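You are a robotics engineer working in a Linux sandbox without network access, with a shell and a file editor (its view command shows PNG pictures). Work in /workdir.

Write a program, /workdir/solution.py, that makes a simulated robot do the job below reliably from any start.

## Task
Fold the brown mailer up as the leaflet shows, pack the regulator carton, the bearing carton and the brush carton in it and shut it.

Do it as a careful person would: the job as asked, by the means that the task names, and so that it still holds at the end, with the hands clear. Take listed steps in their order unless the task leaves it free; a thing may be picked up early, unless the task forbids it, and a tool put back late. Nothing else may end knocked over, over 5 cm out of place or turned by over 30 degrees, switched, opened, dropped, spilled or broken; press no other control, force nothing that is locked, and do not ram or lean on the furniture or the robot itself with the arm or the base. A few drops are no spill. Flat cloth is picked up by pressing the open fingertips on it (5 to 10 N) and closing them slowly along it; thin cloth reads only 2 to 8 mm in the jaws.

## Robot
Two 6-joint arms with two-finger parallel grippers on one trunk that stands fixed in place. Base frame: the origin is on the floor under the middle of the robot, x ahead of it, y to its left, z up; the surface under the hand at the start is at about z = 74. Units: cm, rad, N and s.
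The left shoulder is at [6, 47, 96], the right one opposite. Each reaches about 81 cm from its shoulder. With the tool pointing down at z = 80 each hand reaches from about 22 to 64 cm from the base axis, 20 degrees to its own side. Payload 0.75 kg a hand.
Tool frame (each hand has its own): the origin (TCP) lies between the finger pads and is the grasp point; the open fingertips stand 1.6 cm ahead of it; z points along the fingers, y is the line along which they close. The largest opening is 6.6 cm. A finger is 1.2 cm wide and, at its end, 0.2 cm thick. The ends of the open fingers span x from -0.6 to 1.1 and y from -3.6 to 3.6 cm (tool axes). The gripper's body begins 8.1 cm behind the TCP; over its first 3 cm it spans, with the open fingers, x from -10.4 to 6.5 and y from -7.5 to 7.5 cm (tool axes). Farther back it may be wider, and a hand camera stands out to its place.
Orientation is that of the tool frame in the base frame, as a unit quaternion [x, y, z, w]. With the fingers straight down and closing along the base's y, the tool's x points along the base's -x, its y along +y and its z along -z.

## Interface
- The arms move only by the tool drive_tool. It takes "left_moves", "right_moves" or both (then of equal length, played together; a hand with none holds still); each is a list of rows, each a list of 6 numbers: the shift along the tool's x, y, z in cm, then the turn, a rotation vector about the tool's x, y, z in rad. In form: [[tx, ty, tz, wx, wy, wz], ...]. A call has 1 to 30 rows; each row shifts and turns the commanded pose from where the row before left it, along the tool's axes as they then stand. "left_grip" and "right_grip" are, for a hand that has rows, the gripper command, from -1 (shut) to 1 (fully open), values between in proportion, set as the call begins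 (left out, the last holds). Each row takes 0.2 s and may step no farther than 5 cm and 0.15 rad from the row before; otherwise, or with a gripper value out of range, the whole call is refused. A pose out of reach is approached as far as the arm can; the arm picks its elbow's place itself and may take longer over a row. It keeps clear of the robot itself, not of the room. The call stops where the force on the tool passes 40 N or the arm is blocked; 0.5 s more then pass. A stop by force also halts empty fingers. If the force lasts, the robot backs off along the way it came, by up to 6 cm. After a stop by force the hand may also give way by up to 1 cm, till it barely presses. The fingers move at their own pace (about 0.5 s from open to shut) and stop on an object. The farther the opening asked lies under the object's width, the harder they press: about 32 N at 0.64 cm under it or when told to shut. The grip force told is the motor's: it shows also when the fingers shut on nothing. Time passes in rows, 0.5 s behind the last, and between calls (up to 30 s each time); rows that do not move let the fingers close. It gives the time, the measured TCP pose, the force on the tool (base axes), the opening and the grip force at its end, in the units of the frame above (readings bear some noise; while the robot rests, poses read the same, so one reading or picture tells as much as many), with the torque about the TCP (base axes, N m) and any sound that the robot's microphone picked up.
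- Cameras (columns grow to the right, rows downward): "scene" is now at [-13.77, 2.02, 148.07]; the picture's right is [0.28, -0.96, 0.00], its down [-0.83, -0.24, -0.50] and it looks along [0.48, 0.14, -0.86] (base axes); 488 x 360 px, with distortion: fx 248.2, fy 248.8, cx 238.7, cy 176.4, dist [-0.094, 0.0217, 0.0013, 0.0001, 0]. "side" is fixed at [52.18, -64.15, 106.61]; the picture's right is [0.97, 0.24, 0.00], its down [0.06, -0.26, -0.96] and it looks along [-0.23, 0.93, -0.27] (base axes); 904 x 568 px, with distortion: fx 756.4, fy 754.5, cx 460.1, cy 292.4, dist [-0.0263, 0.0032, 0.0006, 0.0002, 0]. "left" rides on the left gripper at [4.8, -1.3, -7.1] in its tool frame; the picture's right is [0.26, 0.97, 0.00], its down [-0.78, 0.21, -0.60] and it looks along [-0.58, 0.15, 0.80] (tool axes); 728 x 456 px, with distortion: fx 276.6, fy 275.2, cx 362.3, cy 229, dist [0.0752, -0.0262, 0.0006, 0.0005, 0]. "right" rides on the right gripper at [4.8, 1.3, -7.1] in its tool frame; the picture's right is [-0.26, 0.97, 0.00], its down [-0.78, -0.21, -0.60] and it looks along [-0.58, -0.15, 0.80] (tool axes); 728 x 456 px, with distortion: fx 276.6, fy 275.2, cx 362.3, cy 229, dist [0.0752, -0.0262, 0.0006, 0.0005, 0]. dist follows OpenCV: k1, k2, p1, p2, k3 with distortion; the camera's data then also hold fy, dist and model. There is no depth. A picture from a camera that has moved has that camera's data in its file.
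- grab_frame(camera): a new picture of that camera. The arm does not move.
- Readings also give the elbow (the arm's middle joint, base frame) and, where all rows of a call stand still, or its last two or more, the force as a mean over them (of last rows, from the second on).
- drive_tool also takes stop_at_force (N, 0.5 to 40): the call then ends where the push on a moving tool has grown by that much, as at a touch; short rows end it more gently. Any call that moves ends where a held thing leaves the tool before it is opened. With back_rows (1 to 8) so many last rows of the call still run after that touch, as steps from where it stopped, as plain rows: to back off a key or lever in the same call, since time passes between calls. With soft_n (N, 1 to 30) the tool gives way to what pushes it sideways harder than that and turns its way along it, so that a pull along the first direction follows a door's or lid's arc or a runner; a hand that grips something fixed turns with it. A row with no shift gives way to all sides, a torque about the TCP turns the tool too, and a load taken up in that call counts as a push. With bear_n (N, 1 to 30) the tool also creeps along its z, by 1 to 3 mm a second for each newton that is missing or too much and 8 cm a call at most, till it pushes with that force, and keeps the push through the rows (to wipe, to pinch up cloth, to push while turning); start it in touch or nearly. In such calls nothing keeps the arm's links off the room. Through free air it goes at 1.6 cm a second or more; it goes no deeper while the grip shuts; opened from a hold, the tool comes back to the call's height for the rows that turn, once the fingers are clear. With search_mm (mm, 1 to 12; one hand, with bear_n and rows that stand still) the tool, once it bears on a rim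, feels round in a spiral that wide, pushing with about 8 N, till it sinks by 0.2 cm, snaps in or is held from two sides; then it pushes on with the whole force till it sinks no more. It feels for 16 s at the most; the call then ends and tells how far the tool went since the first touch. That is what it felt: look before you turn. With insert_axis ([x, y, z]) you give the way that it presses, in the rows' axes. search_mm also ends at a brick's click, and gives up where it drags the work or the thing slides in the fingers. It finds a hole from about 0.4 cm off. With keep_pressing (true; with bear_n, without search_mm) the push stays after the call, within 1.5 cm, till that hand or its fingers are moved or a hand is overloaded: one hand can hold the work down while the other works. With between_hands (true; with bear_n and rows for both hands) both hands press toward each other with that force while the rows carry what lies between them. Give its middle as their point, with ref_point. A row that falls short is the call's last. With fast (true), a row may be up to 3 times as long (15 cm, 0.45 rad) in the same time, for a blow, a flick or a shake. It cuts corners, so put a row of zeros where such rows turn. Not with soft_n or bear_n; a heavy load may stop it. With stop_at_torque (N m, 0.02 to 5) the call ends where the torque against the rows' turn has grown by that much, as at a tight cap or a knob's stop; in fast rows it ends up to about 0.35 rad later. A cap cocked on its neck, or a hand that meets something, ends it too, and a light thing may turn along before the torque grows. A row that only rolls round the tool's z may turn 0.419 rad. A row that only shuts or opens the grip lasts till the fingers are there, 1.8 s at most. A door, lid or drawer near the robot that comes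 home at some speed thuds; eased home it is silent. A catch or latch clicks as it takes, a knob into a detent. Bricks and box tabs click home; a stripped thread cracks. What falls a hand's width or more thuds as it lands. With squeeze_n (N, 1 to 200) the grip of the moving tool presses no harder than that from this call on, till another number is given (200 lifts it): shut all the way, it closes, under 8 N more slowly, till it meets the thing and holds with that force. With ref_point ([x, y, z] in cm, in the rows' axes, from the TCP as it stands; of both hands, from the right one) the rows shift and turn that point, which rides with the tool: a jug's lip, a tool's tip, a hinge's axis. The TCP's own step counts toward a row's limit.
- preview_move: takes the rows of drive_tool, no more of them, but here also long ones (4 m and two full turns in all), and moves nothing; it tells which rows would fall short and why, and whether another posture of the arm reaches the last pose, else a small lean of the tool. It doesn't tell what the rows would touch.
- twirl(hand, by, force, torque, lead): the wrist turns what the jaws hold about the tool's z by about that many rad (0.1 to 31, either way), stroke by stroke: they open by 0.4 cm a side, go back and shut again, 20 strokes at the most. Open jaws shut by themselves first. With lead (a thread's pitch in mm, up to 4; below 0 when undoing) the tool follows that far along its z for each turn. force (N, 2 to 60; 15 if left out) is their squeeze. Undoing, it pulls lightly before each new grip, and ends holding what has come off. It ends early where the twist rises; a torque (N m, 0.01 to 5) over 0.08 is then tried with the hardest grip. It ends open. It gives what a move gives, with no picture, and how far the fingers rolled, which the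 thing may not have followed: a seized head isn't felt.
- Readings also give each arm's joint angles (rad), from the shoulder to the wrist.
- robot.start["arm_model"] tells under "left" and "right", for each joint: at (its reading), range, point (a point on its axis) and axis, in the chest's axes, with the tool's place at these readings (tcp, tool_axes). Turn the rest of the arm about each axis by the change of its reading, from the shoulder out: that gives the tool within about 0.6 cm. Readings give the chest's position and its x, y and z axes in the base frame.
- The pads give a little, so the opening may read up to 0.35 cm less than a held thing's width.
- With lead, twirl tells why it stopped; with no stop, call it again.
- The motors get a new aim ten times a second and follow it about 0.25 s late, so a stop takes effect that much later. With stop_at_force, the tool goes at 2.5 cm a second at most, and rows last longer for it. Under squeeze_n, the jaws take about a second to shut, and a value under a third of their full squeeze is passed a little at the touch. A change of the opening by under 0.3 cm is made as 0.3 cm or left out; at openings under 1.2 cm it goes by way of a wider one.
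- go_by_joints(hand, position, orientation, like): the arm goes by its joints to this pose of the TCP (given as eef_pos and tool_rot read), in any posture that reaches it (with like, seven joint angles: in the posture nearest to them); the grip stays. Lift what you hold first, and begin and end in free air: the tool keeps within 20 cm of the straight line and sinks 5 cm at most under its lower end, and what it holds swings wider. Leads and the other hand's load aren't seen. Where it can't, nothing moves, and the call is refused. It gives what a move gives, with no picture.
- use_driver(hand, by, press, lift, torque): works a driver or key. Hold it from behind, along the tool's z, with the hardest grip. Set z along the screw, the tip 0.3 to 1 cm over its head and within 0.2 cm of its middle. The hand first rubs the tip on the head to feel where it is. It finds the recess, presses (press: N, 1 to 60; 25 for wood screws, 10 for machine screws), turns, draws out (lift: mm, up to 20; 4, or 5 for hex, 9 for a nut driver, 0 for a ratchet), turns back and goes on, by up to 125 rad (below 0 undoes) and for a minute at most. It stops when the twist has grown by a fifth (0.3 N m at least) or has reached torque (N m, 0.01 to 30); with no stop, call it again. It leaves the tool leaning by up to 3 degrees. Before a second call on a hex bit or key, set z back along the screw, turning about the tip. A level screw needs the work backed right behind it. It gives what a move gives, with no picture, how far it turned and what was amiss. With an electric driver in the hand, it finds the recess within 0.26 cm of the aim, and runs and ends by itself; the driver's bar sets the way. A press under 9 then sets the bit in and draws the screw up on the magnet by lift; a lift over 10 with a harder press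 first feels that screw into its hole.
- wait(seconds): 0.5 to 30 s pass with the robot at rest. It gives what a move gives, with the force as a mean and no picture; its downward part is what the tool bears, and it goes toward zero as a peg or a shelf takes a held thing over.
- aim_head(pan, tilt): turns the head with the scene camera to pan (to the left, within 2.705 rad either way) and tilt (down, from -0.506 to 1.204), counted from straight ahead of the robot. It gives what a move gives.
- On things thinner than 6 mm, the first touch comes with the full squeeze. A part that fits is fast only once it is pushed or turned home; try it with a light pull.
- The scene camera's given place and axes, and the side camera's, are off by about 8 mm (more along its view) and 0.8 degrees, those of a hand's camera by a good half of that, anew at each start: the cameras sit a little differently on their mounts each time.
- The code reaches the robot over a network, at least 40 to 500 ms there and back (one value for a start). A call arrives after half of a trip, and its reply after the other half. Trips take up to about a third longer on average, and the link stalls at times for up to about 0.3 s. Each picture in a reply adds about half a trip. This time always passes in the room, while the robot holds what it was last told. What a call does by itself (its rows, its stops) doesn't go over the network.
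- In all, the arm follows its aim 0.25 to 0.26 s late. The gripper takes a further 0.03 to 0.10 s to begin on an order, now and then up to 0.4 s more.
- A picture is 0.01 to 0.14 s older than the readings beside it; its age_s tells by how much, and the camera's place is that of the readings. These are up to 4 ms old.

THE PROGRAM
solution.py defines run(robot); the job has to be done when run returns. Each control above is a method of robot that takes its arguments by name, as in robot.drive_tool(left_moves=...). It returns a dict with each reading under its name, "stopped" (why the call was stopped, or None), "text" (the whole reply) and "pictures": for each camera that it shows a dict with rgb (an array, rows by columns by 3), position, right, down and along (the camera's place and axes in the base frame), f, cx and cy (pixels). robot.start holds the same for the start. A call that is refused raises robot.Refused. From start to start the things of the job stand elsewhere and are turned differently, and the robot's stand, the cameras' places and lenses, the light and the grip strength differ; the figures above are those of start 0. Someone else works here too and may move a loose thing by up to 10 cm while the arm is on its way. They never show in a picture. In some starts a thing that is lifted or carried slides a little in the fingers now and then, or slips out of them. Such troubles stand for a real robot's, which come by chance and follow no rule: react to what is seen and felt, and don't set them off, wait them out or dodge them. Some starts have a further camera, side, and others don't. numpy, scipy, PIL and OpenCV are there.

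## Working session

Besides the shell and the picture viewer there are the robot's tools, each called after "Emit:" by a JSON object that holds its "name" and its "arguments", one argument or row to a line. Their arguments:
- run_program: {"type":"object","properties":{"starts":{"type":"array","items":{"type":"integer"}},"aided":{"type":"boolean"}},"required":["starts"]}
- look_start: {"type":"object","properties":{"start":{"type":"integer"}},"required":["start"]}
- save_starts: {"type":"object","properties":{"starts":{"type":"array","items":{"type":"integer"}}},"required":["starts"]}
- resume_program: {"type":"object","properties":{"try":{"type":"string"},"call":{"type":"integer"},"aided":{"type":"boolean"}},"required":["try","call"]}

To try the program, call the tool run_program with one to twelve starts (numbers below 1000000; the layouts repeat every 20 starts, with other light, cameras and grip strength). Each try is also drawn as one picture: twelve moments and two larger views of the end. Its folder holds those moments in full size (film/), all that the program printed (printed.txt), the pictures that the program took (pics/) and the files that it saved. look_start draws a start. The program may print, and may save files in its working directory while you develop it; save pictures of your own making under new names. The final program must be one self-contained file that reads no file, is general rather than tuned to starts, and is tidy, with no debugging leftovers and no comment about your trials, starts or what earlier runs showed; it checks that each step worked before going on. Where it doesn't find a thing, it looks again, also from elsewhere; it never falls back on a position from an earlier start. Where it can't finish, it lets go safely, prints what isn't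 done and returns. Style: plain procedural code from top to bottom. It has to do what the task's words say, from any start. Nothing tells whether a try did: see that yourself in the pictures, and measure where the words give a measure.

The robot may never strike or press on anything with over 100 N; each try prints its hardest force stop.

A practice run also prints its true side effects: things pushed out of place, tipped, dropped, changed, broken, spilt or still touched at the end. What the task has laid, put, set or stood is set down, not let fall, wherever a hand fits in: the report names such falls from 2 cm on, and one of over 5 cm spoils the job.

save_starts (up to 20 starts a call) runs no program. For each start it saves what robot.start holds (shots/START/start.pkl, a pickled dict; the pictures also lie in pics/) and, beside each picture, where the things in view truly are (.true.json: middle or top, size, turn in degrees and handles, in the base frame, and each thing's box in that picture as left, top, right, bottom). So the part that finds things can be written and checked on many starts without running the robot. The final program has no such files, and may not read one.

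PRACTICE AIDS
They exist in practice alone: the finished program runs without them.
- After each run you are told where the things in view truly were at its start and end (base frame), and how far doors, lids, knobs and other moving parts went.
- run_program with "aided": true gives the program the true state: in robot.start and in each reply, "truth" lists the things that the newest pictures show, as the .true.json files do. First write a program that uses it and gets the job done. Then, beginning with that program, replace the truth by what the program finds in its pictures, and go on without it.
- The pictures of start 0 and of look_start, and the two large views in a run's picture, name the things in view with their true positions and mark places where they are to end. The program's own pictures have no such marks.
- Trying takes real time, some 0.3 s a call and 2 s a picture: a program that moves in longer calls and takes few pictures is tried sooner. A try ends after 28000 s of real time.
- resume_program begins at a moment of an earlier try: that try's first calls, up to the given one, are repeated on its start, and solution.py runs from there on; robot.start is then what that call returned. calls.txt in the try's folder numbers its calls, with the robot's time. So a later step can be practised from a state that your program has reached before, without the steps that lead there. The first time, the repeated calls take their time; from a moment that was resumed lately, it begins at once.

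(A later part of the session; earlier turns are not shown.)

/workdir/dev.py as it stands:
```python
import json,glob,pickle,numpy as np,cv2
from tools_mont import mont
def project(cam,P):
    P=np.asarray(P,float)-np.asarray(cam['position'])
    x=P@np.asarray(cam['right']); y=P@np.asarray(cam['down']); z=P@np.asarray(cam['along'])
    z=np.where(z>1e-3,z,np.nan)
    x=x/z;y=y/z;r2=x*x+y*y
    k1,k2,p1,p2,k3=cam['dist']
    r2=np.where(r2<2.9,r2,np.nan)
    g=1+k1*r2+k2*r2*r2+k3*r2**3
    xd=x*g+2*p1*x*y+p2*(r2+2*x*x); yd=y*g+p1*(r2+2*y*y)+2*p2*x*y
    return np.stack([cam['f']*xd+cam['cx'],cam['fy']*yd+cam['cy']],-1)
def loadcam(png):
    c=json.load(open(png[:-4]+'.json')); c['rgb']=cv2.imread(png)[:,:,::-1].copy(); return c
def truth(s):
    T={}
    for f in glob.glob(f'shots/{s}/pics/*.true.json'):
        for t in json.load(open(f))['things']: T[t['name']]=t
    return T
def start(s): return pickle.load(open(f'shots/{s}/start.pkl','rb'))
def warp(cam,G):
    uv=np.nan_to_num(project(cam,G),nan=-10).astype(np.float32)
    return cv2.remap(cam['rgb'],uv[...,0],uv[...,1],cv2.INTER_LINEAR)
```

```bash
cd /workdir; ls
```

```text
__pycache__
dev.py
dry.py
geo.py
kin.py
mot.py
mot0.py
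pics
runs
shots
show.py
solution.py
start0
steps.py
tmp
tools_mont.py
vis0.py
```

```bash
cd /workdir; cat mot.py; echo ------; cat steps.py; echo ------; cat solution.py
```

```text
import numpy as np, pickle, re
from kin import *
S = {}
STIFF = np.array([80., 280., 300., 40., 130., 20.])
SLACK = np.array([0.002, 0.010, 0.009, 0.005, 0.006, 0.004])
TABLE = 74.0
UP = np.array([0, 0, 1.])
OTHER = {'left': 'right', 'right': 'left'}
def V(*a): return np.array(a, float)
def unit(v):
    v = np.asarray(v, float); return v / np.linalg.norm(v)
def cs(a): return np.cos(np.radians(a)), np.sin(np.radians(a))
def turn(axis, a): return Rot.from_rotvec(np.radians(a) * unit(axis)).as_matrix()
def note(*a):
    if 'fake' in S: return
    print(*[np.round(x, 2) if isinstance(x, (np.ndarray, float)) else x for x in a], file=S['file'], flush=True)
def keep(r):
    S['calls'] += 1
    if 'left_eef_pos' in r: S['r'] = {k: v for k, v in r.items() if k != 'pictures'}
    if 'truth' in r: S['T'].update({t['name'].replace('brown mailer', '').strip(): t for t in r['truth']})
    return r
def mark(name):
    S["stage"] = "after " + name
    if 'fake' in S: return
    note('MARK', name, S['calls'], 't', S['r']['time'])
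    pickle.dump({k: v for k, v in S.items() if k != 'file'}, open(f'mark_{name}.pkl', 'wb'))
def restore(path):
    S.update(pickle.load(open(path, 'rb'))); S['file'] = open('log.txt', 'w')
def snap(tag):
    if 'fake' in S: S['fake'].check(tag)
    if 'fake' in S and tag in S['fake'].want: S['fake'].snap(tag)
def begin(robot):
    S.update(calls=-1, file=open('log.txt', 'w') if 'fake' not in S else None, T={}, ang={}, touching={}, moving=(), verbose=0); keep(robot.start)
    S['cmd'] = {h: pose(robot.start, h) for h in SIDE}
    S['off'] = {h: np.zeros(6) for h in SIDE}
    S['lead'] = {h: np.zeros(6) for h in SIDE}
    S['aim'] = {h: q_now(h) for h in SIDE}
    S['push'] = {h: np.zeros(3) for h in SIDE}
def q_now(h):
    q = joints(S['r'], h); p = fk(h, q)[0]
    return q + np.linalg.pinv(jac(h, q, p)[:3], 0.05) @ (S['r'][h + '_eef_pos'] - p) + S['off'][h]
def tip_of(h, q):
    p, R = fk(h, q); return p + 1.6 * R[:, 2], R
def tip(h): return tip_of(h, q_now(h))
def aim(h): return (*tip_of(h, S['aim'][h]), S['push'][h])
def between(a, b, t):
    w = Rot.from_matrix(a[1].T @ b[1]).as_rotvec()
    fa, fb = [x[2] if len(x) > 2 else np.zeros(3) for x in (a, b)]
    return a[0] + (b[0] - a[0]) * t, a[1] @ Rot.from_rotvec(w * t).as_matrix(), fa + (fb - fa) * t
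def steps(a, b, step, turn=0.115):
    fa, fb = [x[2] if len(x) > 2 else np.zeros(3) for x in (a, b)]
    return int(max(1, np.ceil(np.linalg.norm(b[0]-a[0]) / step + np.linalg.norm((fb - fa) * (1, 1, 0.5)) / 7), np.ceil(Rot.from_matrix(a[1].T @ b[1]).magnitude() / turn)))
def solve(h, t, near=None):
    q = ik(h, t[0] - 1.6 * t[1][:, 2], t[1], near)
    if q is None or (q - S['off'][h] < Q_LOW).any() or (q - S['off'][h] > Q_HIGH).any(): raise ValueError(f'{h} cannot reach {t[0].round(1)} {t[1][:,2].round(2)} {q}')
    return q
def move(robot, paths, grips={}, step=3.0, free=False, **opt):
    dense = {h: [aim(h)] for h in paths}
    for k in range(max(len(v) for v in paths.values())):
        ends = {h: (dense[h][-1], v[min(k, len(v)-1)]) for h, v in paths.items()}
        n = max(steps(a, b, step) for a, b in ends.values())
        for h, (a, b) in ends.items():
            dense[h] += [between(a, b, (i+1)/n) for i in range(n)]
    plan = {}
    for h, v in dense.items():
        q, lead = S['aim'][h], S['lead'][h]; plan[h] = [(q, lead, S['cmd'][h], None)]
        for t in v[1:]:
            q2 = solve(h, t, q); lead = np.clip(lead + 4 * (q2 - q), -SLACK, SLACK); q = q2
            plan[h].append((q, lead, fk(h, q + lead - S['off'][h] + jac(h, q, t[0])[:3].T @ t[2] / 100 / STIFF), t[2]))
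    for i0 in range(0, len(v) - 1, 30):
        args = dict(opt); S['rows'] = {}
        for h, v in plan.items():
            seg = [s[2] for s in v[i0:i0+31]]; S['rows'][h] = [s[0] for s in v[i0+1:i0+31]]
            args[h+'_moves'] = [[round(float(x), 5) for x in (*(a[1].T @ (b[0]-a[0])), *Rot.from_matrix(a[1].T @ b[1]).as_rotvec())] for a, b in zip(seg, seg[1:])]
            S['aim'][h], S['lead'][h], S['cmd'][h], S['push'][h] = v[i0 + len(seg) - 1]
            if h in grips: args[h+'_grip'] = grips[h]
        r = keep(robot.drive_tool(**args))
        extra = [l for l in r['text'].split('\n') if not re.match(r'stops so far|left_|right_|chest|head|time|(left|right) joints', l)]
        for h in (paths if S['verbose'] or extra else []): note(S['calls'], h[0], 'aim', local(aim(h)[0]), 'err', (tip(h)[0] - aim(h)[0]) @ rz(S['box'][2]), 'F', (r[h+'_contact_force'] @ rz(S['box'][2])).round(0), 'w', r[h+'_grip_width'], *[e[:110] for e in extra])
        if r['stopped'] or 'short by' in r['text']:
            for h in SIDE:
                if h in paths or S['push'][h].any(): S['aim'][h], S['cmd'][h], S['lead'][h], S['push'][h] = q_now(h), pose(r, h), np.zeros(6), np.zeros(3)
            for h in paths:
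                row = re.search(r'in row (\d+)', r['text'])
                if row and "row's line" in r['text']:
                    a, b = [s[2] for s in plan[h][i0 + int(row[1]) - 1:][:2]]
                    d = b[0] - a[0]
                    S['cmd'][h] = (a[0] + d * (d @ (pose(r, h)[0] - a[0])) / (d @ d + 1e-9), b[1])
            return False
    if free:
        for h in paths:
            S['cmd'][h] = between(S['cmd'][h], fk(h, q_now(h) - S['off'][h] + S['lead'][h]), 0.7)[:2]
    return True
def look(robot, c):
    return keep(robot.grab_frame(camera=c))['pictures'][c]
def local(p): return (p - V(*S['box'][:2], TABLE)) @ rz(S['box'][2])
def at(p, R, f=(0, 0, 0)):
    B = rz(S['box'][2]); return V(*S['box'][:2], TABLE) + B @ p, B @ R, B @ f
def sign(h): return -SIDE[h]
def tool(h, yaw, tilt, roll=0):
    s = sign(h); (c, n), (ct, st) = cs(yaw), cs(tilt)
    z, x = -V(s * c * st, n * st, ct), V(s * n, -c, 0)
    return np.column_stack([x, np.cross(z, x), z]) @ rz(np.radians(-s * roll))
def swing(h, t):
    a, b = S['aim'][h], solve(h, t)
    return [tip_of(h, a + (b - a) * k) for k in np.linspace(0, 1, 2 + int(np.abs(b - a).max() / 0.11))[1:]]
def lifted(t, d, back=0): return t[0] + UP * d - t[1][:, 2] * back, t[1]
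def feel(robot, h, force, shift=(0, 0, 0)):
    p, R = tip(h); S['aim'][h] = q_now(h); S['lead'][h] = np.zeros(6)
    return move(robot, {h: [(p + shift, R, np.asarray(force, float))]})
def rep(tag, *names):
    T = S['T']; m = T['']
    short = lambda n: ''.join(w[0] for w in n.split())
    note('   ', S['calls'], tag, m['centre'], m['yaw'], m['tilt'], ' '.join(f"{short(n)}={t['now']}" for n, t in T.items() if 'now' in t and abs(t['now']) > 0.25 and (not names or any(k in n for k in names))))
def true_box():
    if 'fake' in S: return
    T = S['T']; ax = T['right outer wall']['axis']; a, b = V(*T['right outer wall']['pivot']), V(*T['left outer wall']['pivot'])
    yaw = np.arctan2(*(a - b)[1::-1]); S['box'] = V(*T['']['centre'][:2], np.radians(T['']['yaw']) if abs(np.degrees(yaw) - T['']['yaw']) > 0.7 else yaw)
------
from mot import *
from geo import *
U_, V_ = V(1, 0, 0), V(0, 1, 0)
BACK, FRONT = V(0, 5.65, 0.15), V(0, -5.65, 0.15)
LIDS = ('back', 'lid', 'wingL', 'tuck', 'wingR', 'backearL', 'backearR')
def goto(robot, h, t, grip=None):
    move(robot, {h: swing(h, t)}, {} if grip is None else {h: grip}, step=4.0, free=True)
def jaws(w): return min(1.0, w / 3.3 - 1)
def hold(robot, h, u, v, R, force=32):
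    S['touching'][h] = ('base',)
    move(robot, {h: [at(V(u, v, 3), R), at(V(u, v, 1.2), R)]}, {h: -1}, free=True)
    move(robot, {h: [at(V(u, v, 0.5), R, (0, 0, -8))]}, step=0.4)
    feel(robot, h, -UP * force)
def let_go(robot, h, up=3):
    move(robot, {h: [tip(h), lifted(tip(h), up)]}, free=True); S['touching'][h] = ()
def leaning(out, tilt, mount, aside=0):
    c, s = cs(tilt); z = -(out * s + UP * c); x = np.cross(UP, out); x = -x * np.sign(x @ mount)
    return turn(np.cross(UP, -x), aside) @ np.column_stack([x, np.cross(z, x), z])
def across(R, out): return -R[:, 1] * np.sign(R[:, 1] @ out)
def swung(t, hinge, axis, a):
    M = turn(axis, a); return hinge + M @ (t[0] - hinge), M @ t[1]
def width(h): return S['r'][h + '_grip_width']
def find_edge(robot, h, edge, out, R, w, force):
    B = rz(S['box'][2]); centre = edge + across(R, out) * w / 2
    move(robot, {h: [at(centre + 0.9 * out + z * UP, R) for z in (3, 1.0)]}, {h: jaws(w)}, free=True); slack = width(h)
    move(robot, {h: [at(centre + 0.9 * out + 0.1 * UP, R, -3 * UP)]}, step=0.45)
    feel(robot, h, -5 * UP)
    p = local(tip(h)[0]); R = B.T @ tip(h)[1]
    move(robot, {h: [at(p - 1.2 * out, R, -4 * UP), at(p - 1.2 * out, R, -5 * UP - 0.7 * force * out)]}, step=0.3)
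    got = local(tip(h)[0]); note('  edge', (p - centre) @ out, (got - centre) @ out, 'z', p[2] - centre[2], got[2] - centre[2], 'load', 50 * (width(h) - slack), S['r'][h + '_finger_force'])
    return got, B.T @ tip(h)[1], slack
def flick(robot, h, edge, out, length, R, w, force):
    p, R, slack = find_edge(robot, h, edge, out, R, w, force)
    way = lambda a: at(p + out * length * (cs(a)[0] - 1) + UP * length * cs(a)[1], R, -force * out * np.interp(a, (20, 36), (1, 0.7)))
    move(robot, {h: [(*way(0)[:2], way(0)[2] - 3 * UP)]})
    for part in ((4, 8, 12), (16, 20, 25), (30, 36)):
        move(robot, {h: [way(a) for a in part]}, step=0.3); rep(f'{part[-1]} load {50 * (width(h) - slack):.0f}')
    move(robot, {h: [tip(h), at(p + out * 0.3 + UP * 2, R), at(p + out + UP * 1.5, R)]}, step=1, free=True); rep('set')
def fold_over(robot, h, edge, out, length, R, w, upto, late=np.eye(3)):
    centre = edge + across(R, out) * w / 2
    move(robot, {h: [at(centre + 0.9 * out + 0.1 * UP, R, -3 * UP)]}, step=0.45); feel(robot, h, -4 * UP)
    base = edge + UP * (local(tip(h)[0])[2] - centre[2])
    def way(a, away=0):
        c, s = cs(a); f = np.interp(a, (30, 60), (4, 0)) * (away == 0); r = length + away - np.interp(a, (0, 40, 80), (0.4, 0.7, 1.3))
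        off = np.interp(a, (40, 90), (0, 0.2)); M = between((base, np.eye(3)), (base, late), np.interp(a, (80, 140), (0, 1)))[1]
        return at(base + out * (r * c + off * s - length) + UP * (r * s - off * c + 0.2 * (1 - c)) + M @ across(R, out) * w / 2, M @ R, -f * out)
    move(robot, {h: [(*way(0)[:2], way(0)[2] - 4 * UP)] + [way(a) for a in (8, 16, 24, 32, 40)]}, step=0.5); rep('40')
    move(robot, {h: [way(a) for a in np.linspace(40, upto, 2 + int((upto - 40) / 9))[1:]]}, step=1.2); rep(upto)
    return way
def lift_back(robot):
    h, g = 'left', 'right'
    edge, out, length = V(-13.72, 19.1, 0), -U_, 6.02
    R = leaning(out, 5, V_, -20); Rg = tool(g, -40, 32, 185)
    goto(robot, h, at(edge + V(0, 0, 9), R)); goto(robot, g, at(V(5, 13, 8), tool(g, 15, 38)))
    hold(robot, g, 5, 14, tool(g, 15, 38))
    look(robot, 'scene'); S['moving'] = LIDS
    flick(robot, h, edge, out, length, R, 4.4, 11)
    way = fold_over(robot, h, edge, out, length, R, 4.4, 70); snap('b0')
    move(robot, {h: [way(55, 0.01), way(40, 0.5), way(30, 3.5)]}, free=True); rep('set')
    let_go(robot, g, 6); goto(robot, g, at(V(3, -2, 9), Rg)); hold(robot, g, 2, -1, Rg)
    hinge = edge - out * length + 0.15 * UP; axis = np.cross(out, UP)
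    flap = lambda a, r: swung((hinge + r * out, leaning(out, 90, V_)), hinge, axis, a)
    move(robot, {h: [at(*flap(40, 8.5)), at(*flap(40, 4.0))]}, {h: jaws(4.4)}, step=1.2); rep('in'); snap('b1')
    move(robot, {h: [at(*flap(40, 4.0))] * 5}, {h: -1}); rep('pinch'); assert 'fake' in S or S['r'][h + '_grip_width'] > 0.02
    grip = lambda a: at(*swung(flap(np.interp(a, (0, 20, 50), (40, 40, 5)), 4.0), BACK, U_, a))
    move(robot, {h: [grip(a) for a in (10, 20, 30, 40, 50)]}, step=1.5); rep('50')
    move(robot, {h: [grip(a) for a in (60, 70, 80, 90, 96)]}, step=2); rep('100'); S['ang'].update(back=96); snap('b2')
    move(robot, {h: [grip(a) for a in (90, 80, 70, 60, 48)]}, step=2)
    move(robot, {h: [grip(48)] * 3 + [lifted(grip(48), 0, 6)]}, {h: 0.5}, free=True); rep('free'); S['ang'].update(back=42); S['moving'] = ()
def carry(robot, h, held, goal):
    start = S['box'].copy(); path = []
    for k in np.linspace(0, 1, 5)[1:]:
        S['box'] = start + (goal - start) * k; path.append(at(held[0] + 0.4 * UP, held[1]))
    move(robot, {h: path + [at(*held)]}, step=1.0); rep('carried')
def overfold_back(robot, goal, top=143):
    h, g = 'left', 'right'
    held = lambda a, u=-5.3: swung((V(u, 25.9, 0.15), leaning(-U_, 90, -V_)), BACK, U_, a)
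    grip = lambda a, u=-5.3: at(*held(a, u))
    goto(robot, h, at(V(-22, 4, 20), tool(h, 0, 20, 160)))
    goto(robot, h, grip(42, -12), 1); snap('d0'); S['moving'] = LIDS
    move(robot, {h: [grip(42)]}); move(robot, {h: [grip(42)] * 5}, {h: -1}); rep('pinch'); assert 'fake' in S or S['r'][h + '_grip_width'] > 0.02
    let_go(robot, g, 8)
    R = tool(g, 10, 38)
    goto(robot, g, at(V(17, 0, 11), tool(g, 10, 25, 90))); goto(robot, g, at(V(17, 0, 8), R))
    carry(robot, h, held(42), goal); look(robot, 'scene'); true_box()
    hold(robot, g, 14.6, 0, R)
    move(robot, {h: [grip(a) for a in (*range(55, 136, 10), top)]}, step=2); rep('top'); S['ang'].update(back=top); snap('d1')
    move(robot, {h: [grip(a) for a in (*range(135, 86, -10), 82)]}, step=2)
    move(robot, {h: [grip(82)] * 3 + [grip(82, -17)]}, {h: 1}, free=True); rep('free')
    S['ang'].update(back=82); S['moving'] = ()
def fold_front(robot, top=148):
    h = 'left'; R = leaning(-V_, 5, -U_); edge = V(4, -12.55, 0)
    goto(robot, h, at(V(-20, -6, 20), tool(h, 0, 20, 60))); goto(robot, h, at(V(-12, -9, 14), R)); goto(robot, h, at(V(4, -9, 8), R))
    S['moving'] = ('front', 'frontearL', 'frontearR')
    flick(robot, h, edge, -V_, 6.9, R, 6.0, 13)
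    way = fold_over(robot, h, edge, -V_, 6.9, R, 6.0, top, turn(U_, 25) @ turn(UP, -25)); S['ang'].update(front=top); snap('f0')
    move(robot, {h: [way(a) for a in range(140, 69, -10)] + [lifted(way(70), 5)]}, free=True); rep('free'); S['ang'].update(front=85); S['moving'] = ()
------
import sys; sys.path.insert(0,'/workdir')
from steps import *
def run(robot):
    begin(robot)
    S['off']={'left':np.radians([0.3,-0.3,0.3,-0.4,-0.9,-0.6]),'right':np.radians([-1.5,0.7,-1,2.1,2.6,0.7])}
    S['aim']={h:q_now(h) for h in SIDE}
    S['box']=V(35.5,1.3,np.radians(-92.65)); S['verbose']=0
    lift_back(robot); look(robot,'side'); mark('b')
    overfold_back(robot,V(38.5,1,np.radians(-90))); look(robot,'side'); mark('d')
    fold_front(robot); look(robot,'side'); mark('f')
```

```bash
cd /workdir; cat dry.py; echo ------; cat geo.py; echo ------; cat kin.py; echo -----; cat show.py
```

```text
import numpy as np, cv2, sys, importlib
from kin import *
from geo import *
import mot
from mot import S
from dev import start, truth
def hexa(a, b, n=0.7):
    # a,b = (x0,x1,y0,y1,z) two end rectangles; surface samples
    out = []
    for t in np.linspace(0, 1, max(2, int(abs(a[4]-b[4])/n)+2)):
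        x0, x1, y0, y1, z = np.array(a)*(1-t)+np.array(b)*t
        X, Y = np.meshgrid(np.linspace(x0, x1, max(2, int(abs(x1-x0)/n)+2)), np.linspace(y0, y1, max(2, int(abs(y1-y0)/n)+2)))
        k = np.ones(X.shape, bool)
        if 0 < t < 1: k[1:-1, 1:-1] = False
        out.append(np.c_[X[k], Y[k], np.full(k.sum(), z)])
    return np.vstack(out)
FING = np.vstack([hexa((-.6, .6, 0, .2, 1.6), (-2.6, 3.0, 0.1, 2.5, -3.7), .5), hexa((-2.6, 3.0, .1, 2.5, -3.7), (-2.6, 3.0, .1, 2.5, -8), .8)])
BODY = np.vstack([hexa((-3.5, 3.5, -7.5, 7.5, -8), (-3.5, 3.5, -7.5, 7.5, -10.5)), hexa((3.5, 6.5, -2.8, 2.8, -8), (3.5, 6.5, -2.8, 2.8, -10)),
    hexa((-12, -4, -2.7, 2.7, -9.3), (-12, -4, -2.7, 2.7, -14)), hexa((-3, 3, -3, 3, -10.5), (-3, 3, -3, 3, -22), 1.2)])
def cloud(p, R, w):
    F = np.vstack([FING+[0, w/2, 0], (FING+[0, w/2, 0])*[1, -1, 1]])
    return F@R.T+p, BODY@R.T+p
def pdist(P, name, ang):
    R, t = fold(name, ang); Q = (P-t)@R; V = np.array(PANELS[name][3], float); A = V; B = np.roll(V, -1, 0); D = B-A
    d = Q[:, None, :2]-A; k = np.clip((d*D).sum(-1)/((D*D).sum(-1)+1e-9), 0, 1)
    e = np.linalg.norm(d-k[..., None]*D, axis=-1).min(1)
    cr = ((A[:, 1] > Q[:, None, 1]) != (B[:, 1] > Q[:, None, 1])) & (d[..., 0] < D[:, 0]*d[..., 1]/np.where(D[:, 1] == 0, 1e-9, D[:, 1]))
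    e[cr.sum(1) % 2 == 1] = 0
    return np.hypot(e, Q[:, 2]-0.15).min()-0.15
class Fake:
    class Refused(Exception): pass
    def __init__(s, n):
        s.start = start(n); s.q = {h: joints(s.start, h) for h in SIDE}; s.cmd = {h: pose(s.start, h) for h in SIDE}; s.w = {h: 6.6 for h in SIDE}; s.t = 0; s.shots = []; s.truth = list(truth(n).values()); s.start['truth'] = s.truth
    def reply(s):
        r = dict(time=s.t, stopped=None, text='', truth=s.truth, pictures={})
        for h in SIDE:
            q = S['aim'][h]-S['off'][h]; p, R = fk(h, q)
            r.update({h+'_eef_pos': p, h+'_tool_rot': Rot.from_matrix(R).as_quat(), h+'_joint angles': np.insert(q, 2, 0), h+'_grip_width': s.w[h], h+'_contact_force': -S['push'][h]})
        return r
    def drive_tool(s, **a):
        n = max(len(a.get(h+'_moves', [])) for h in SIDE); s.t += 0.2*n+0.7; worst = {}
        for h in SIDE:
            if h+'_grip' in a: s.w[h] = 3.3*(a[h+'_grip']+1)
            for m in a.get(h+'_moves', []):
                if np.linalg.norm(m[:3]) > 5 or np.linalg.norm(m[3:]) > 0.15: print('   !!! ROW TOO LONG', h, m)
        from scipy.spatial import cKDTree
        rows = S['rows']; c = S['box']; B = rz(c[2]); C = np.array([c[0], c[1], 74.])
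        for i in range(n):
            cl = {}
            for h in SIDE:
                q = rows[h][i] if h in rows else S['aim'][h]
                cl[h] = cloud(*fk(h, q), s.w[h])
                if h not in rows: continue
                e, w, _, _ = fk(h, q, True); worst[h[0]+':reach'] = min(worst.get(h[0]+':reach', 99), 60.6-np.linalg.norm(w-shoulder(h)))
                worst[h[0]+':q5'] = min(worst.get(h[0]+':q5', 99), abs(q[4])*5)
                A = np.vstack(cl[h])
                worst[h[0]+':beam'] = min(worst.get(h[0]+':beam', 99), np.hypot(np.maximum(A[:, 0]-17.7, 0), np.maximum(A[:, 2]-83.3, 0)).min())
                worst[h[0]+':table'] = min(worst.get(h[0]+':table', 99), cl[h][1][:, 2].min()-76)
                if i % 2 == 0 or i == n-1:
                  for part, P in zip('fb', cl[h]):
                    P = (P-C)@B
                    for name in PANELS:
                        if name in S['touching'].get(h, ()) and part == 'f' or corners(name, S['ang'])[:, 2].max() < 0.5 or name in S['moving']: continue
                        k = h[0]+part+':'+name; worst[k] = min(worst.get(k, 99), pdist(P, name, S['ang']))
            worst['hands'] = min(worst.get('hands', 99), cKDTree(np.vstack(cl['left'])).query(np.vstack(cl['right']), distance_upper_bound=5)[0].min())
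        bad = {k: round(float(v), 1) for k, v in worst.items() if v < 1.0}
        if bad: print('   call', S['calls']+1, S.get('stage'), bad)
        return s.reply()
    def wait(s, seconds): return s.reply()
    def grab_frame(s, camera):
        r = s.reply(); r['pictures'] = {camera: None}; return r
    def check(s, tag):
        c = S['box']; B = rz(c[2]); C = np.array([c[0], c[1], 74.]); out = {}
        for h in SIDE:
            for part, P in zip('fb', cloud(*fk(h, S['aim'][h]), s.w[h])):
                for name in PANELS:
                    if corners(name, S['ang'])[:, 2].max() > 0.5:
                        d = pdist((P-C)@B, name, S['ang'])
                        if d < 1: out[h[0]+part+':'+name] = round(float(d), 1)
        print('   snap', tag, out)
    def snap(s, tag):
        c = S['box']; B = rz(c[2]); C = np.array([c[0], c[1], 74.]); k = 7; ims = []
        for ax in (np.array([[1, 0, 0], [0, -1, 0]]), np.array([[1, 0, 0], [0, 0, -1]]), np.array([[0, 1, 0], [0, 0, -1]])):
            top = ax[1, 1] != 0; im = np.full((330, 420 if ax[0, 0] else 330, 3), 255, np.uint8)
            px = lambda P: ((P@ax.T)*k+[im.shape[1]/2, 200 if top else 310]).round().astype(np.int32)
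            beam = (np.array([[17.7, y, z] for y, z in ((-40, 77), (50, 77), (50, 83.3), (-40, 83.3))])-C)@B
            cv2.polylines(im, [px(beam)], True, (160, 160, 160))
            for h, col in (('left', (255, 120, 0)), ('right', (0, 150, 0))):
                for x, y in px((np.vstack(cloud(*fk(h, S['aim'][h]), s.w[h]))-C)@B): cv2.circle(im, (int(x), int(y)), 0, col)
            for name in PANELS: cv2.polylines(im, [px(corners(name, S['ang']))], True, (0, 0, 200))
            ims.append(im)
        im = np.hstack(ims); cv2.putText(im, tag, (5, 15), 0, 0.5, (0, 0, 0)); s.shots.append(im)
if __name__ == '__main__':
    r = Fake(int(sys.argv[1])); S['fake'] = r; r.want = sys.argv[2:]
    import solution
    try: solution.run(r)
    except ValueError as e:
        import traceback; print([(f.name, f.lineno) for f in traceback.extract_tb(e.__traceback__)][1:-2], e)
    finally:
        print('time', round(r.t), 'calls', S['calls'])
        if r.shots: cv2.imwrite('tmp/d.png', np.vstack(r.shots))
------
import numpy as np
from scipy.spatial.transform import Rotation as Rot
def sym(P): return [(u, v) for u, v in P] + [(-u, v) for u, v in P[::-1]]
PANELS = {'base': (None, (0, 0), (0, 1), sym([(8.82, -5.65), (8.82, 5.65)])),
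 'front': ('base', (0, -5.65), (0, -1), sym([(8.5, -5.65), (8.5, -12.55), (1.05, -12.55), (0.7, -11.8), (0.1, -11.5)])),
 'back': ('base', (0, 5.65), (0, 1), sym([(8.5, 5.65), (8.5, 12.55)])),
 'lid': ('back', (0, 12.55), (0, 1), sym([(7.7, 12.55), (7.7, 23.51)])),
 'tuck': ('lid', (0, 23.51), (0, 1), sym([(7.26, 23.51), (7.26, 27.4), (7.08, 28.3), (6.6, 29.05), (5.9, 29.55), (5.0, 29.72)]))}
for s, n in ((1, 'R'), (-1, 'L')):
    m = lambda P, t=1: [(s * u, t * v) for u, v in P]
    for t, w in ((-1, 'front'), (1, 'back')):
        PANELS[w + 'ear' + n] = (w, (8.5 * s, 0), (s, 0), m([(8.5, 5.83), (13.8, 5.83), (13.8, 10.73), (11.35, 12.13), (8.5, 12.3)], t))
    PANELS['outer' + n] = ('base', (8.82 * s, 0), (s, 0), m([(8.82, -5.78), (15.72, -5.78), (15.72, 5.78), (8.82, 5.78)]))
    PANELS['top' + n] = ('outer' + n, (15.72 * s, 0), (s, 0), m([(15.72, -5.45), (16.4, -5.45), (16.4, 5.45), (15.72, 5.45)]))
    PANELS['inner' + n] = ('top' + n, (16.4 * s, 0), (s, 0), m([(16.4, -5.4), (23.18, -5.1), (23.18, 5.1), (16.4, 5.4)]))
    PANELS['wing' + n] = ('lid', (7.7 * s, 0), (s, 0), m([(7.7, 12.7), (9.62, 13.23), (11.24, 14.37), (12.63, 15.88), (13.72, 17.49), (13.71, 20.69), (7.7, 22.8)]))
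def fold(name, ang):
    if name == 'base': return np.eye(3), np.zeros(3)
    parent, at, out, _ = PANELS[name]
    R0, t0 = fold(parent, ang); at = np.array([*at, 0.15])
    R = Rot.from_rotvec(np.radians(ang.get(name, 0)) * np.array([out[1], -out[0], 0.])).as_matrix()
    return R0 @ R, R0 @ (at - R @ at) + t0
def corners(name, ang):
    R, t = fold(name, ang); P = np.array(PANELS[name][3], float)
    return np.c_[P, np.full(len(P), 0.15)] @ R.T + t
------
import numpy as np
from scipy.spatial.transform import Rotation as Rot

SIDE = {'left': 1.0, 'right': -1.0}
UPPER, BEND, FORE, HAND = 30.594, 0.1974, 30.0, 19.97
Q_LOW = np.array([-3.05, -1.81, 0.035, -3.05, -1.83, -3.05])
Q_HIGH = np.array([3.05, 1.221, 3.10, 3.05, 2.19, 3.05])

def rx(a):
    c, s = np.cos(a), np.sin(a); return np.array([[1, 0, 0], [0, c, -s], [0, s, c]])
def ry(a):
    c, s = np.cos(a), np.sin(a); return np.array([[c, 0, s], [0, 1, 0], [-s, 0, c]])
def rz(a):
    c, s = np.cos(a), np.sin(a); return np.array([[c, -s, 0], [s, c, 0], [0, 0, 1]])
def shoulder(h): return np.array([6.0, 47.0 * SIDE[h], 96.0])
def fk(h, q, links=False):
    s = -SIDE[h]
    A = rz(s * q[0])
    e = shoulder(h) + A @ ry(q[1] + BEND) @ [0, 0, UPPER]
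    F = A @ ry(q[1] + q[2])
    w = e + F[:, 2] * FORE
    R = F @ rz(s * q[3]) @ ry(q[4]) @ rz(s * q[5])
    if links: return e, w, w + R[:, 2] * HAND, R
    return w + R[:, 2] * HAND, R
def ik(h, p, R, near=None):
    s = -SIDE[h]
    d = np.asarray(p) - R[:, 2] * HAND - shoulder(h)
    az = np.arctan2(d[1], d[0]); r = np.hypot(d[0], d[1]); L = np.hypot(r, d[2])
    if L > UPPER + FORE - 0.02: return None
    up = np.arctan2(r, d[2]) - np.arccos(np.clip((UPPER**2 + L*L - FORE**2) / (2*UPPER*L), -1, 1))
    fo = np.arctan2(r - UPPER*np.sin(up), d[2] - UPPER*np.cos(up))
    M = (rz(az) @ ry(fo)).T @ R
    b = np.arccos(np.clip(M[2, 2], -1, 1)); a = np.arctan2(M[1, 2], M[0, 2]); c = np.arctan2(M[2, 1], -M[2, 0])
    wrap = lambda x: (x + np.pi) % (2*np.pi) - np.pi
    c1 = np.array([s*az, up - BEND, fo - up + BEND, s*a, b, s*c])
    c2 = np.array([s*az, up - BEND, fo - up + BEND, s*wrap(a+np.pi), -b, s*wrap(c+np.pi)])
    if near is None: return c1
    return min((c1, c2), key=lambda q: np.abs(q - near).sum())
def joints(r, h): return np.array(r[h + '_joint angles'])[[0, 1, 3, 4, 5, 6]]
def pose(r, h): return np.array(r[h + '_eef_pos']), Rot.from_quat(r[h + '_tool_rot']).as_matrix()
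def axes(h, q):
    s = -SIDE[h]
    A = rz(s * q[0]); F = A @ ry(q[1] + q[2]); G = F @ rz(s * q[3]); R = G @ ry(q[4])
    e, w, p, _ = fk(h, q, True)
    return np.array([[0, 0, s], A[:, 1], A[:, 1], s * F[:, 2], G[:, 1], s * R[:, 2]]), np.array([shoulder(h), shoulder(h), e, w, w, w])
def jac(h, q, p):
    a, o = axes(h, q)
    return np.vstack([np.cross(a, p - o).T, a.T])
-----
import sys,glob,os,cv2
from tools_mont import mont
# usage: show.py [run-glob] cam cols scale [x0 y0 x1 y1] ; newest run by default
a=sys.argv[1:]
d=sorted(glob.glob('runs/'+(a[0] if a[0]!='-' else '')+'*'))[-1]
fs=[f for f in sorted(glob.glob(d+'/pics/*.png')) if any(f.endswith('_'+c+'.png') for c in a[1].split(',')) and not os.path.basename(f).startswith('000')]
sel=os.environ.get('SEL')
if sel: fs=eval('fs['+sel+']') if ':' in sel else [f for f in fs if int(os.path.basename(f).split('_')[0]) in eval('['+sel+']')]
ims=[cv2.imread(f) for f in fs]
if len(a)>4: x0,y0,x1,y1=map(int,a[4:8]); ims=[i[y0:y1,x0:x1] for i in ims]
mont(ims,int(a[2]),'tmp/a.png',scale=float(a[3]),labels=[os.path.basename(f)[:-4] for f in fs]); print(d,len(fs))
```

```bash
cd /workdir; sed -i "s/h+'_contact_force': -S\['push'\]\[h\]})/h+'_contact_force': -S['push'][h], h+'_finger_force': 0.0})/" dry.py; python dry.py 10 b0 b1 b2 d0 d1 f0; ls start0/pics; ls runs
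```

```text
   snap b0 {}
   snap b1 {}
   snap b2 {'lf:wingL': -0.1}
   snap d0 {}
   call 47 after b {'l:table': 1.0}
   snap d1 {'lf:lid': 0.7, 'lf:tuck': -0.1, 'rf:backearR': 0.9}
   snap f0 {'lf:front': 0.3}
time 152 calls 68
000_left.json
000_left.png
000_right.json
000_right.png
000_scene.json
000_scene.png
000_side.json
000_side.png
002_start10
003_start10
003_start15
004_start0
004_start15
005_start10
006_start10
007_start10
008_start10
009_start10
010_start10
011_start10
012_start10
013_start10
014_start10
015_start10
016_start10
017_start10
018_start10
019_start10
```

View /workdir/start0/pics/000_side.png

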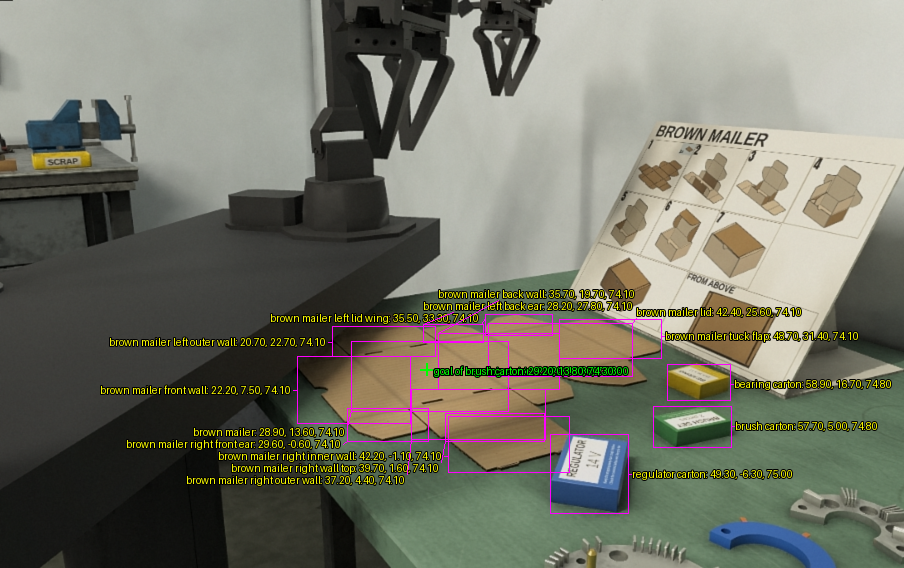

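View /workdir/start0/pics/000_scene.png

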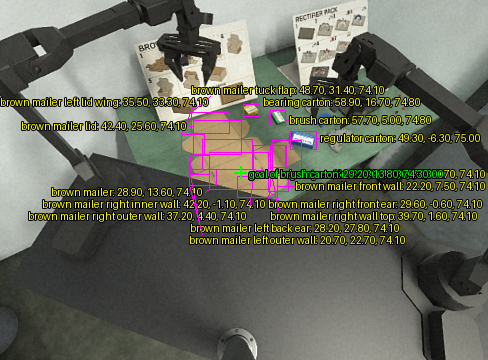

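Emit:
{"name": "run_program", "arguments": {
  "starts": [10],
  "aided": true
}}

```text
start 10: the program ran to its end; ended at 148 s after 68 calls; force stops 0; side effects: mailer right side is still touched; picture: runs/020_start10/film.png
truly, at the start (base frame, cm): brown mailer middle [35.5, 1.3, 74.1], turned -93.0 degrees; regulator carton middle [36.8, -30.8, 75.0], turned 1.0 degrees; brown mailer inside top [35.9, 1.3, 74.3], turned -93.0 degrees; bearing carton middle [62.8, -21.8, 74.8], turned 87.0 degrees; brush carton middle [48.1, -28.0, 74.8], turned 67.0 degrees; brown mailer front wall middle [26.4, 1.7, 74.1], turned to -0.0 degrees (shut 90.0, open 0.0); brown mailer back wall middle [44.6, 0.9, 74.1], turned to -0.0 degrees (shut 90.0, open 0.0); brown mailer right outer wall middle [34.9, -10.9, 74.1], turned to -0.0 degrees (shut 90.0, open 0.0); brown mailer left outer wall middle [36.0, 13.6, 74.1], turned to -0.0 degrees (shut 90.0, open 0.0); large heat sink middle [39.2, -43.3, 75.4], turned -84.0 degrees; brown mailer right front ear middle [26.0, -9.3, 74.1], turned to -0.0 degrees (shut 90.0, open 0.0); brown mailer right back ear middle [43.9, -10.1, 74.1], turned to 0.0 degrees (shut 90.0, open 0.0); brown mailer left front ear middle [27.0, 12.7, 74.1], turned to -0.0 degrees (shut 90.0, open 0.0); lead frame middle [49.9, -44.6, 74.4], turned -98.0 degrees; brown mailer left back ear middle [44.9, 11.9, 74.1], turned to 0.0 degrees (shut 90.0, open 0.0); brown mailer right wall top middle [34.8, -14.7, 74.1], turned to 0.0 degrees (shut 90.0, open 0.0)
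truly, at the end (base frame, cm): brown mailer middle [39.0, 0.8, 74.1], turned -92.0 degrees; regulator carton middle [36.8, -30.8, 75.0], turned 1.0 degrees; brown mailer inside top [39.4, 0.8, 74.3], turned -92.0 degrees; bearing carton middle [62.8, -21.8, 74.8], turned 87.0 degrees; brush carton middle [48.1, -28.0, 74.8], turned 67.0 degrees; brown mailer right wall top middle [38.4, -15.3, 74.1], turned to 1.5 degrees (shut 90.0, open 0.0); brown mailer right outer wall middle [38.6, -11.5, 74.1], turned to -0.1 degrees (shut 90.0, open 0.0); brown mailer right inner wall middle [38.3, -19.0, 74.2], turned to 0.0 degrees (shut 90.0, open 0.0); brown mailer right back ear middle [45.9, -10.4, 77.0], turned to -1.4 degrees (shut 90.0, open 0.0); brown mailer right front ear middle [31.6, -10.0, 77.2], turned to 0.3 degrees (shut 90.0, open 0.0); brown mailer front wall middle [31.9, 1.0, 77.3], turned to 66.2 degrees (shut 90.0, open 0.0); brown mailer right lid wing middle [50.1, -9.8, 85.1], turned to -0.4 degrees (shut 90.0, open 0.0); brown mailer back wall middle [46.3, 0.6, 77.2], turned to 61.8 degrees (shut 90.0, open 0.0); brown mailer lid middle [50.4, 0.4, 85.1], turned to 1.0 degrees (shut 90.0, open 0.0); brown mailer left front ear middle [32.4, 12.0, 77.2], turned to 0.0 degrees (shut 90.0, open 0.0); brown mailer left outer wall middle [39.4, 13.1, 74.2], turned to 0.1 degrees (shut 90.0, open 0.0)
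truly, parts that move: brown mailer front wall turns from 90 (shut) to 0 (open) degrees: -0 at the start, -0.1 to 132.4 on the way, 66.2 at the end; brown mailer back wall turns from 90 (shut) to 0 (open) degrees: -0 at the start, -0.1 to 93.7 on the way, 61.8 at the end; brown mailer right outer wall turns from 90 (shut) to 0 (open) degrees: -0 at the start, -0.1 to 1 on the way, -0.1 at the end; brown mailer left outer wall turns from 90 (shut) to 0 (open) degrees: -0 at the start, -0 to 0.1 on the way, 0.1 at the end; brown mailer right front ear turns from 90 (shut) to 0 (open) degrees: -0 at the start, -0 to 1.3 on the way, 0.3 at the end; brown mailer right back ear turns from 90 (shut) to 0 (open) degrees: 0 at the start, -1.4 to 0.3 on the way, -1.4 at the end; brown mailer left front ear turns from 90 (shut) to 0 (open) degrees: -0 at the start, -0 to -0 on the way, 0 at the end; brown mailer left back ear turns from 90 (shut) to 0 (open) degrees: 0 at the start, -1 to 0.1 on the way, -1 at the end
```

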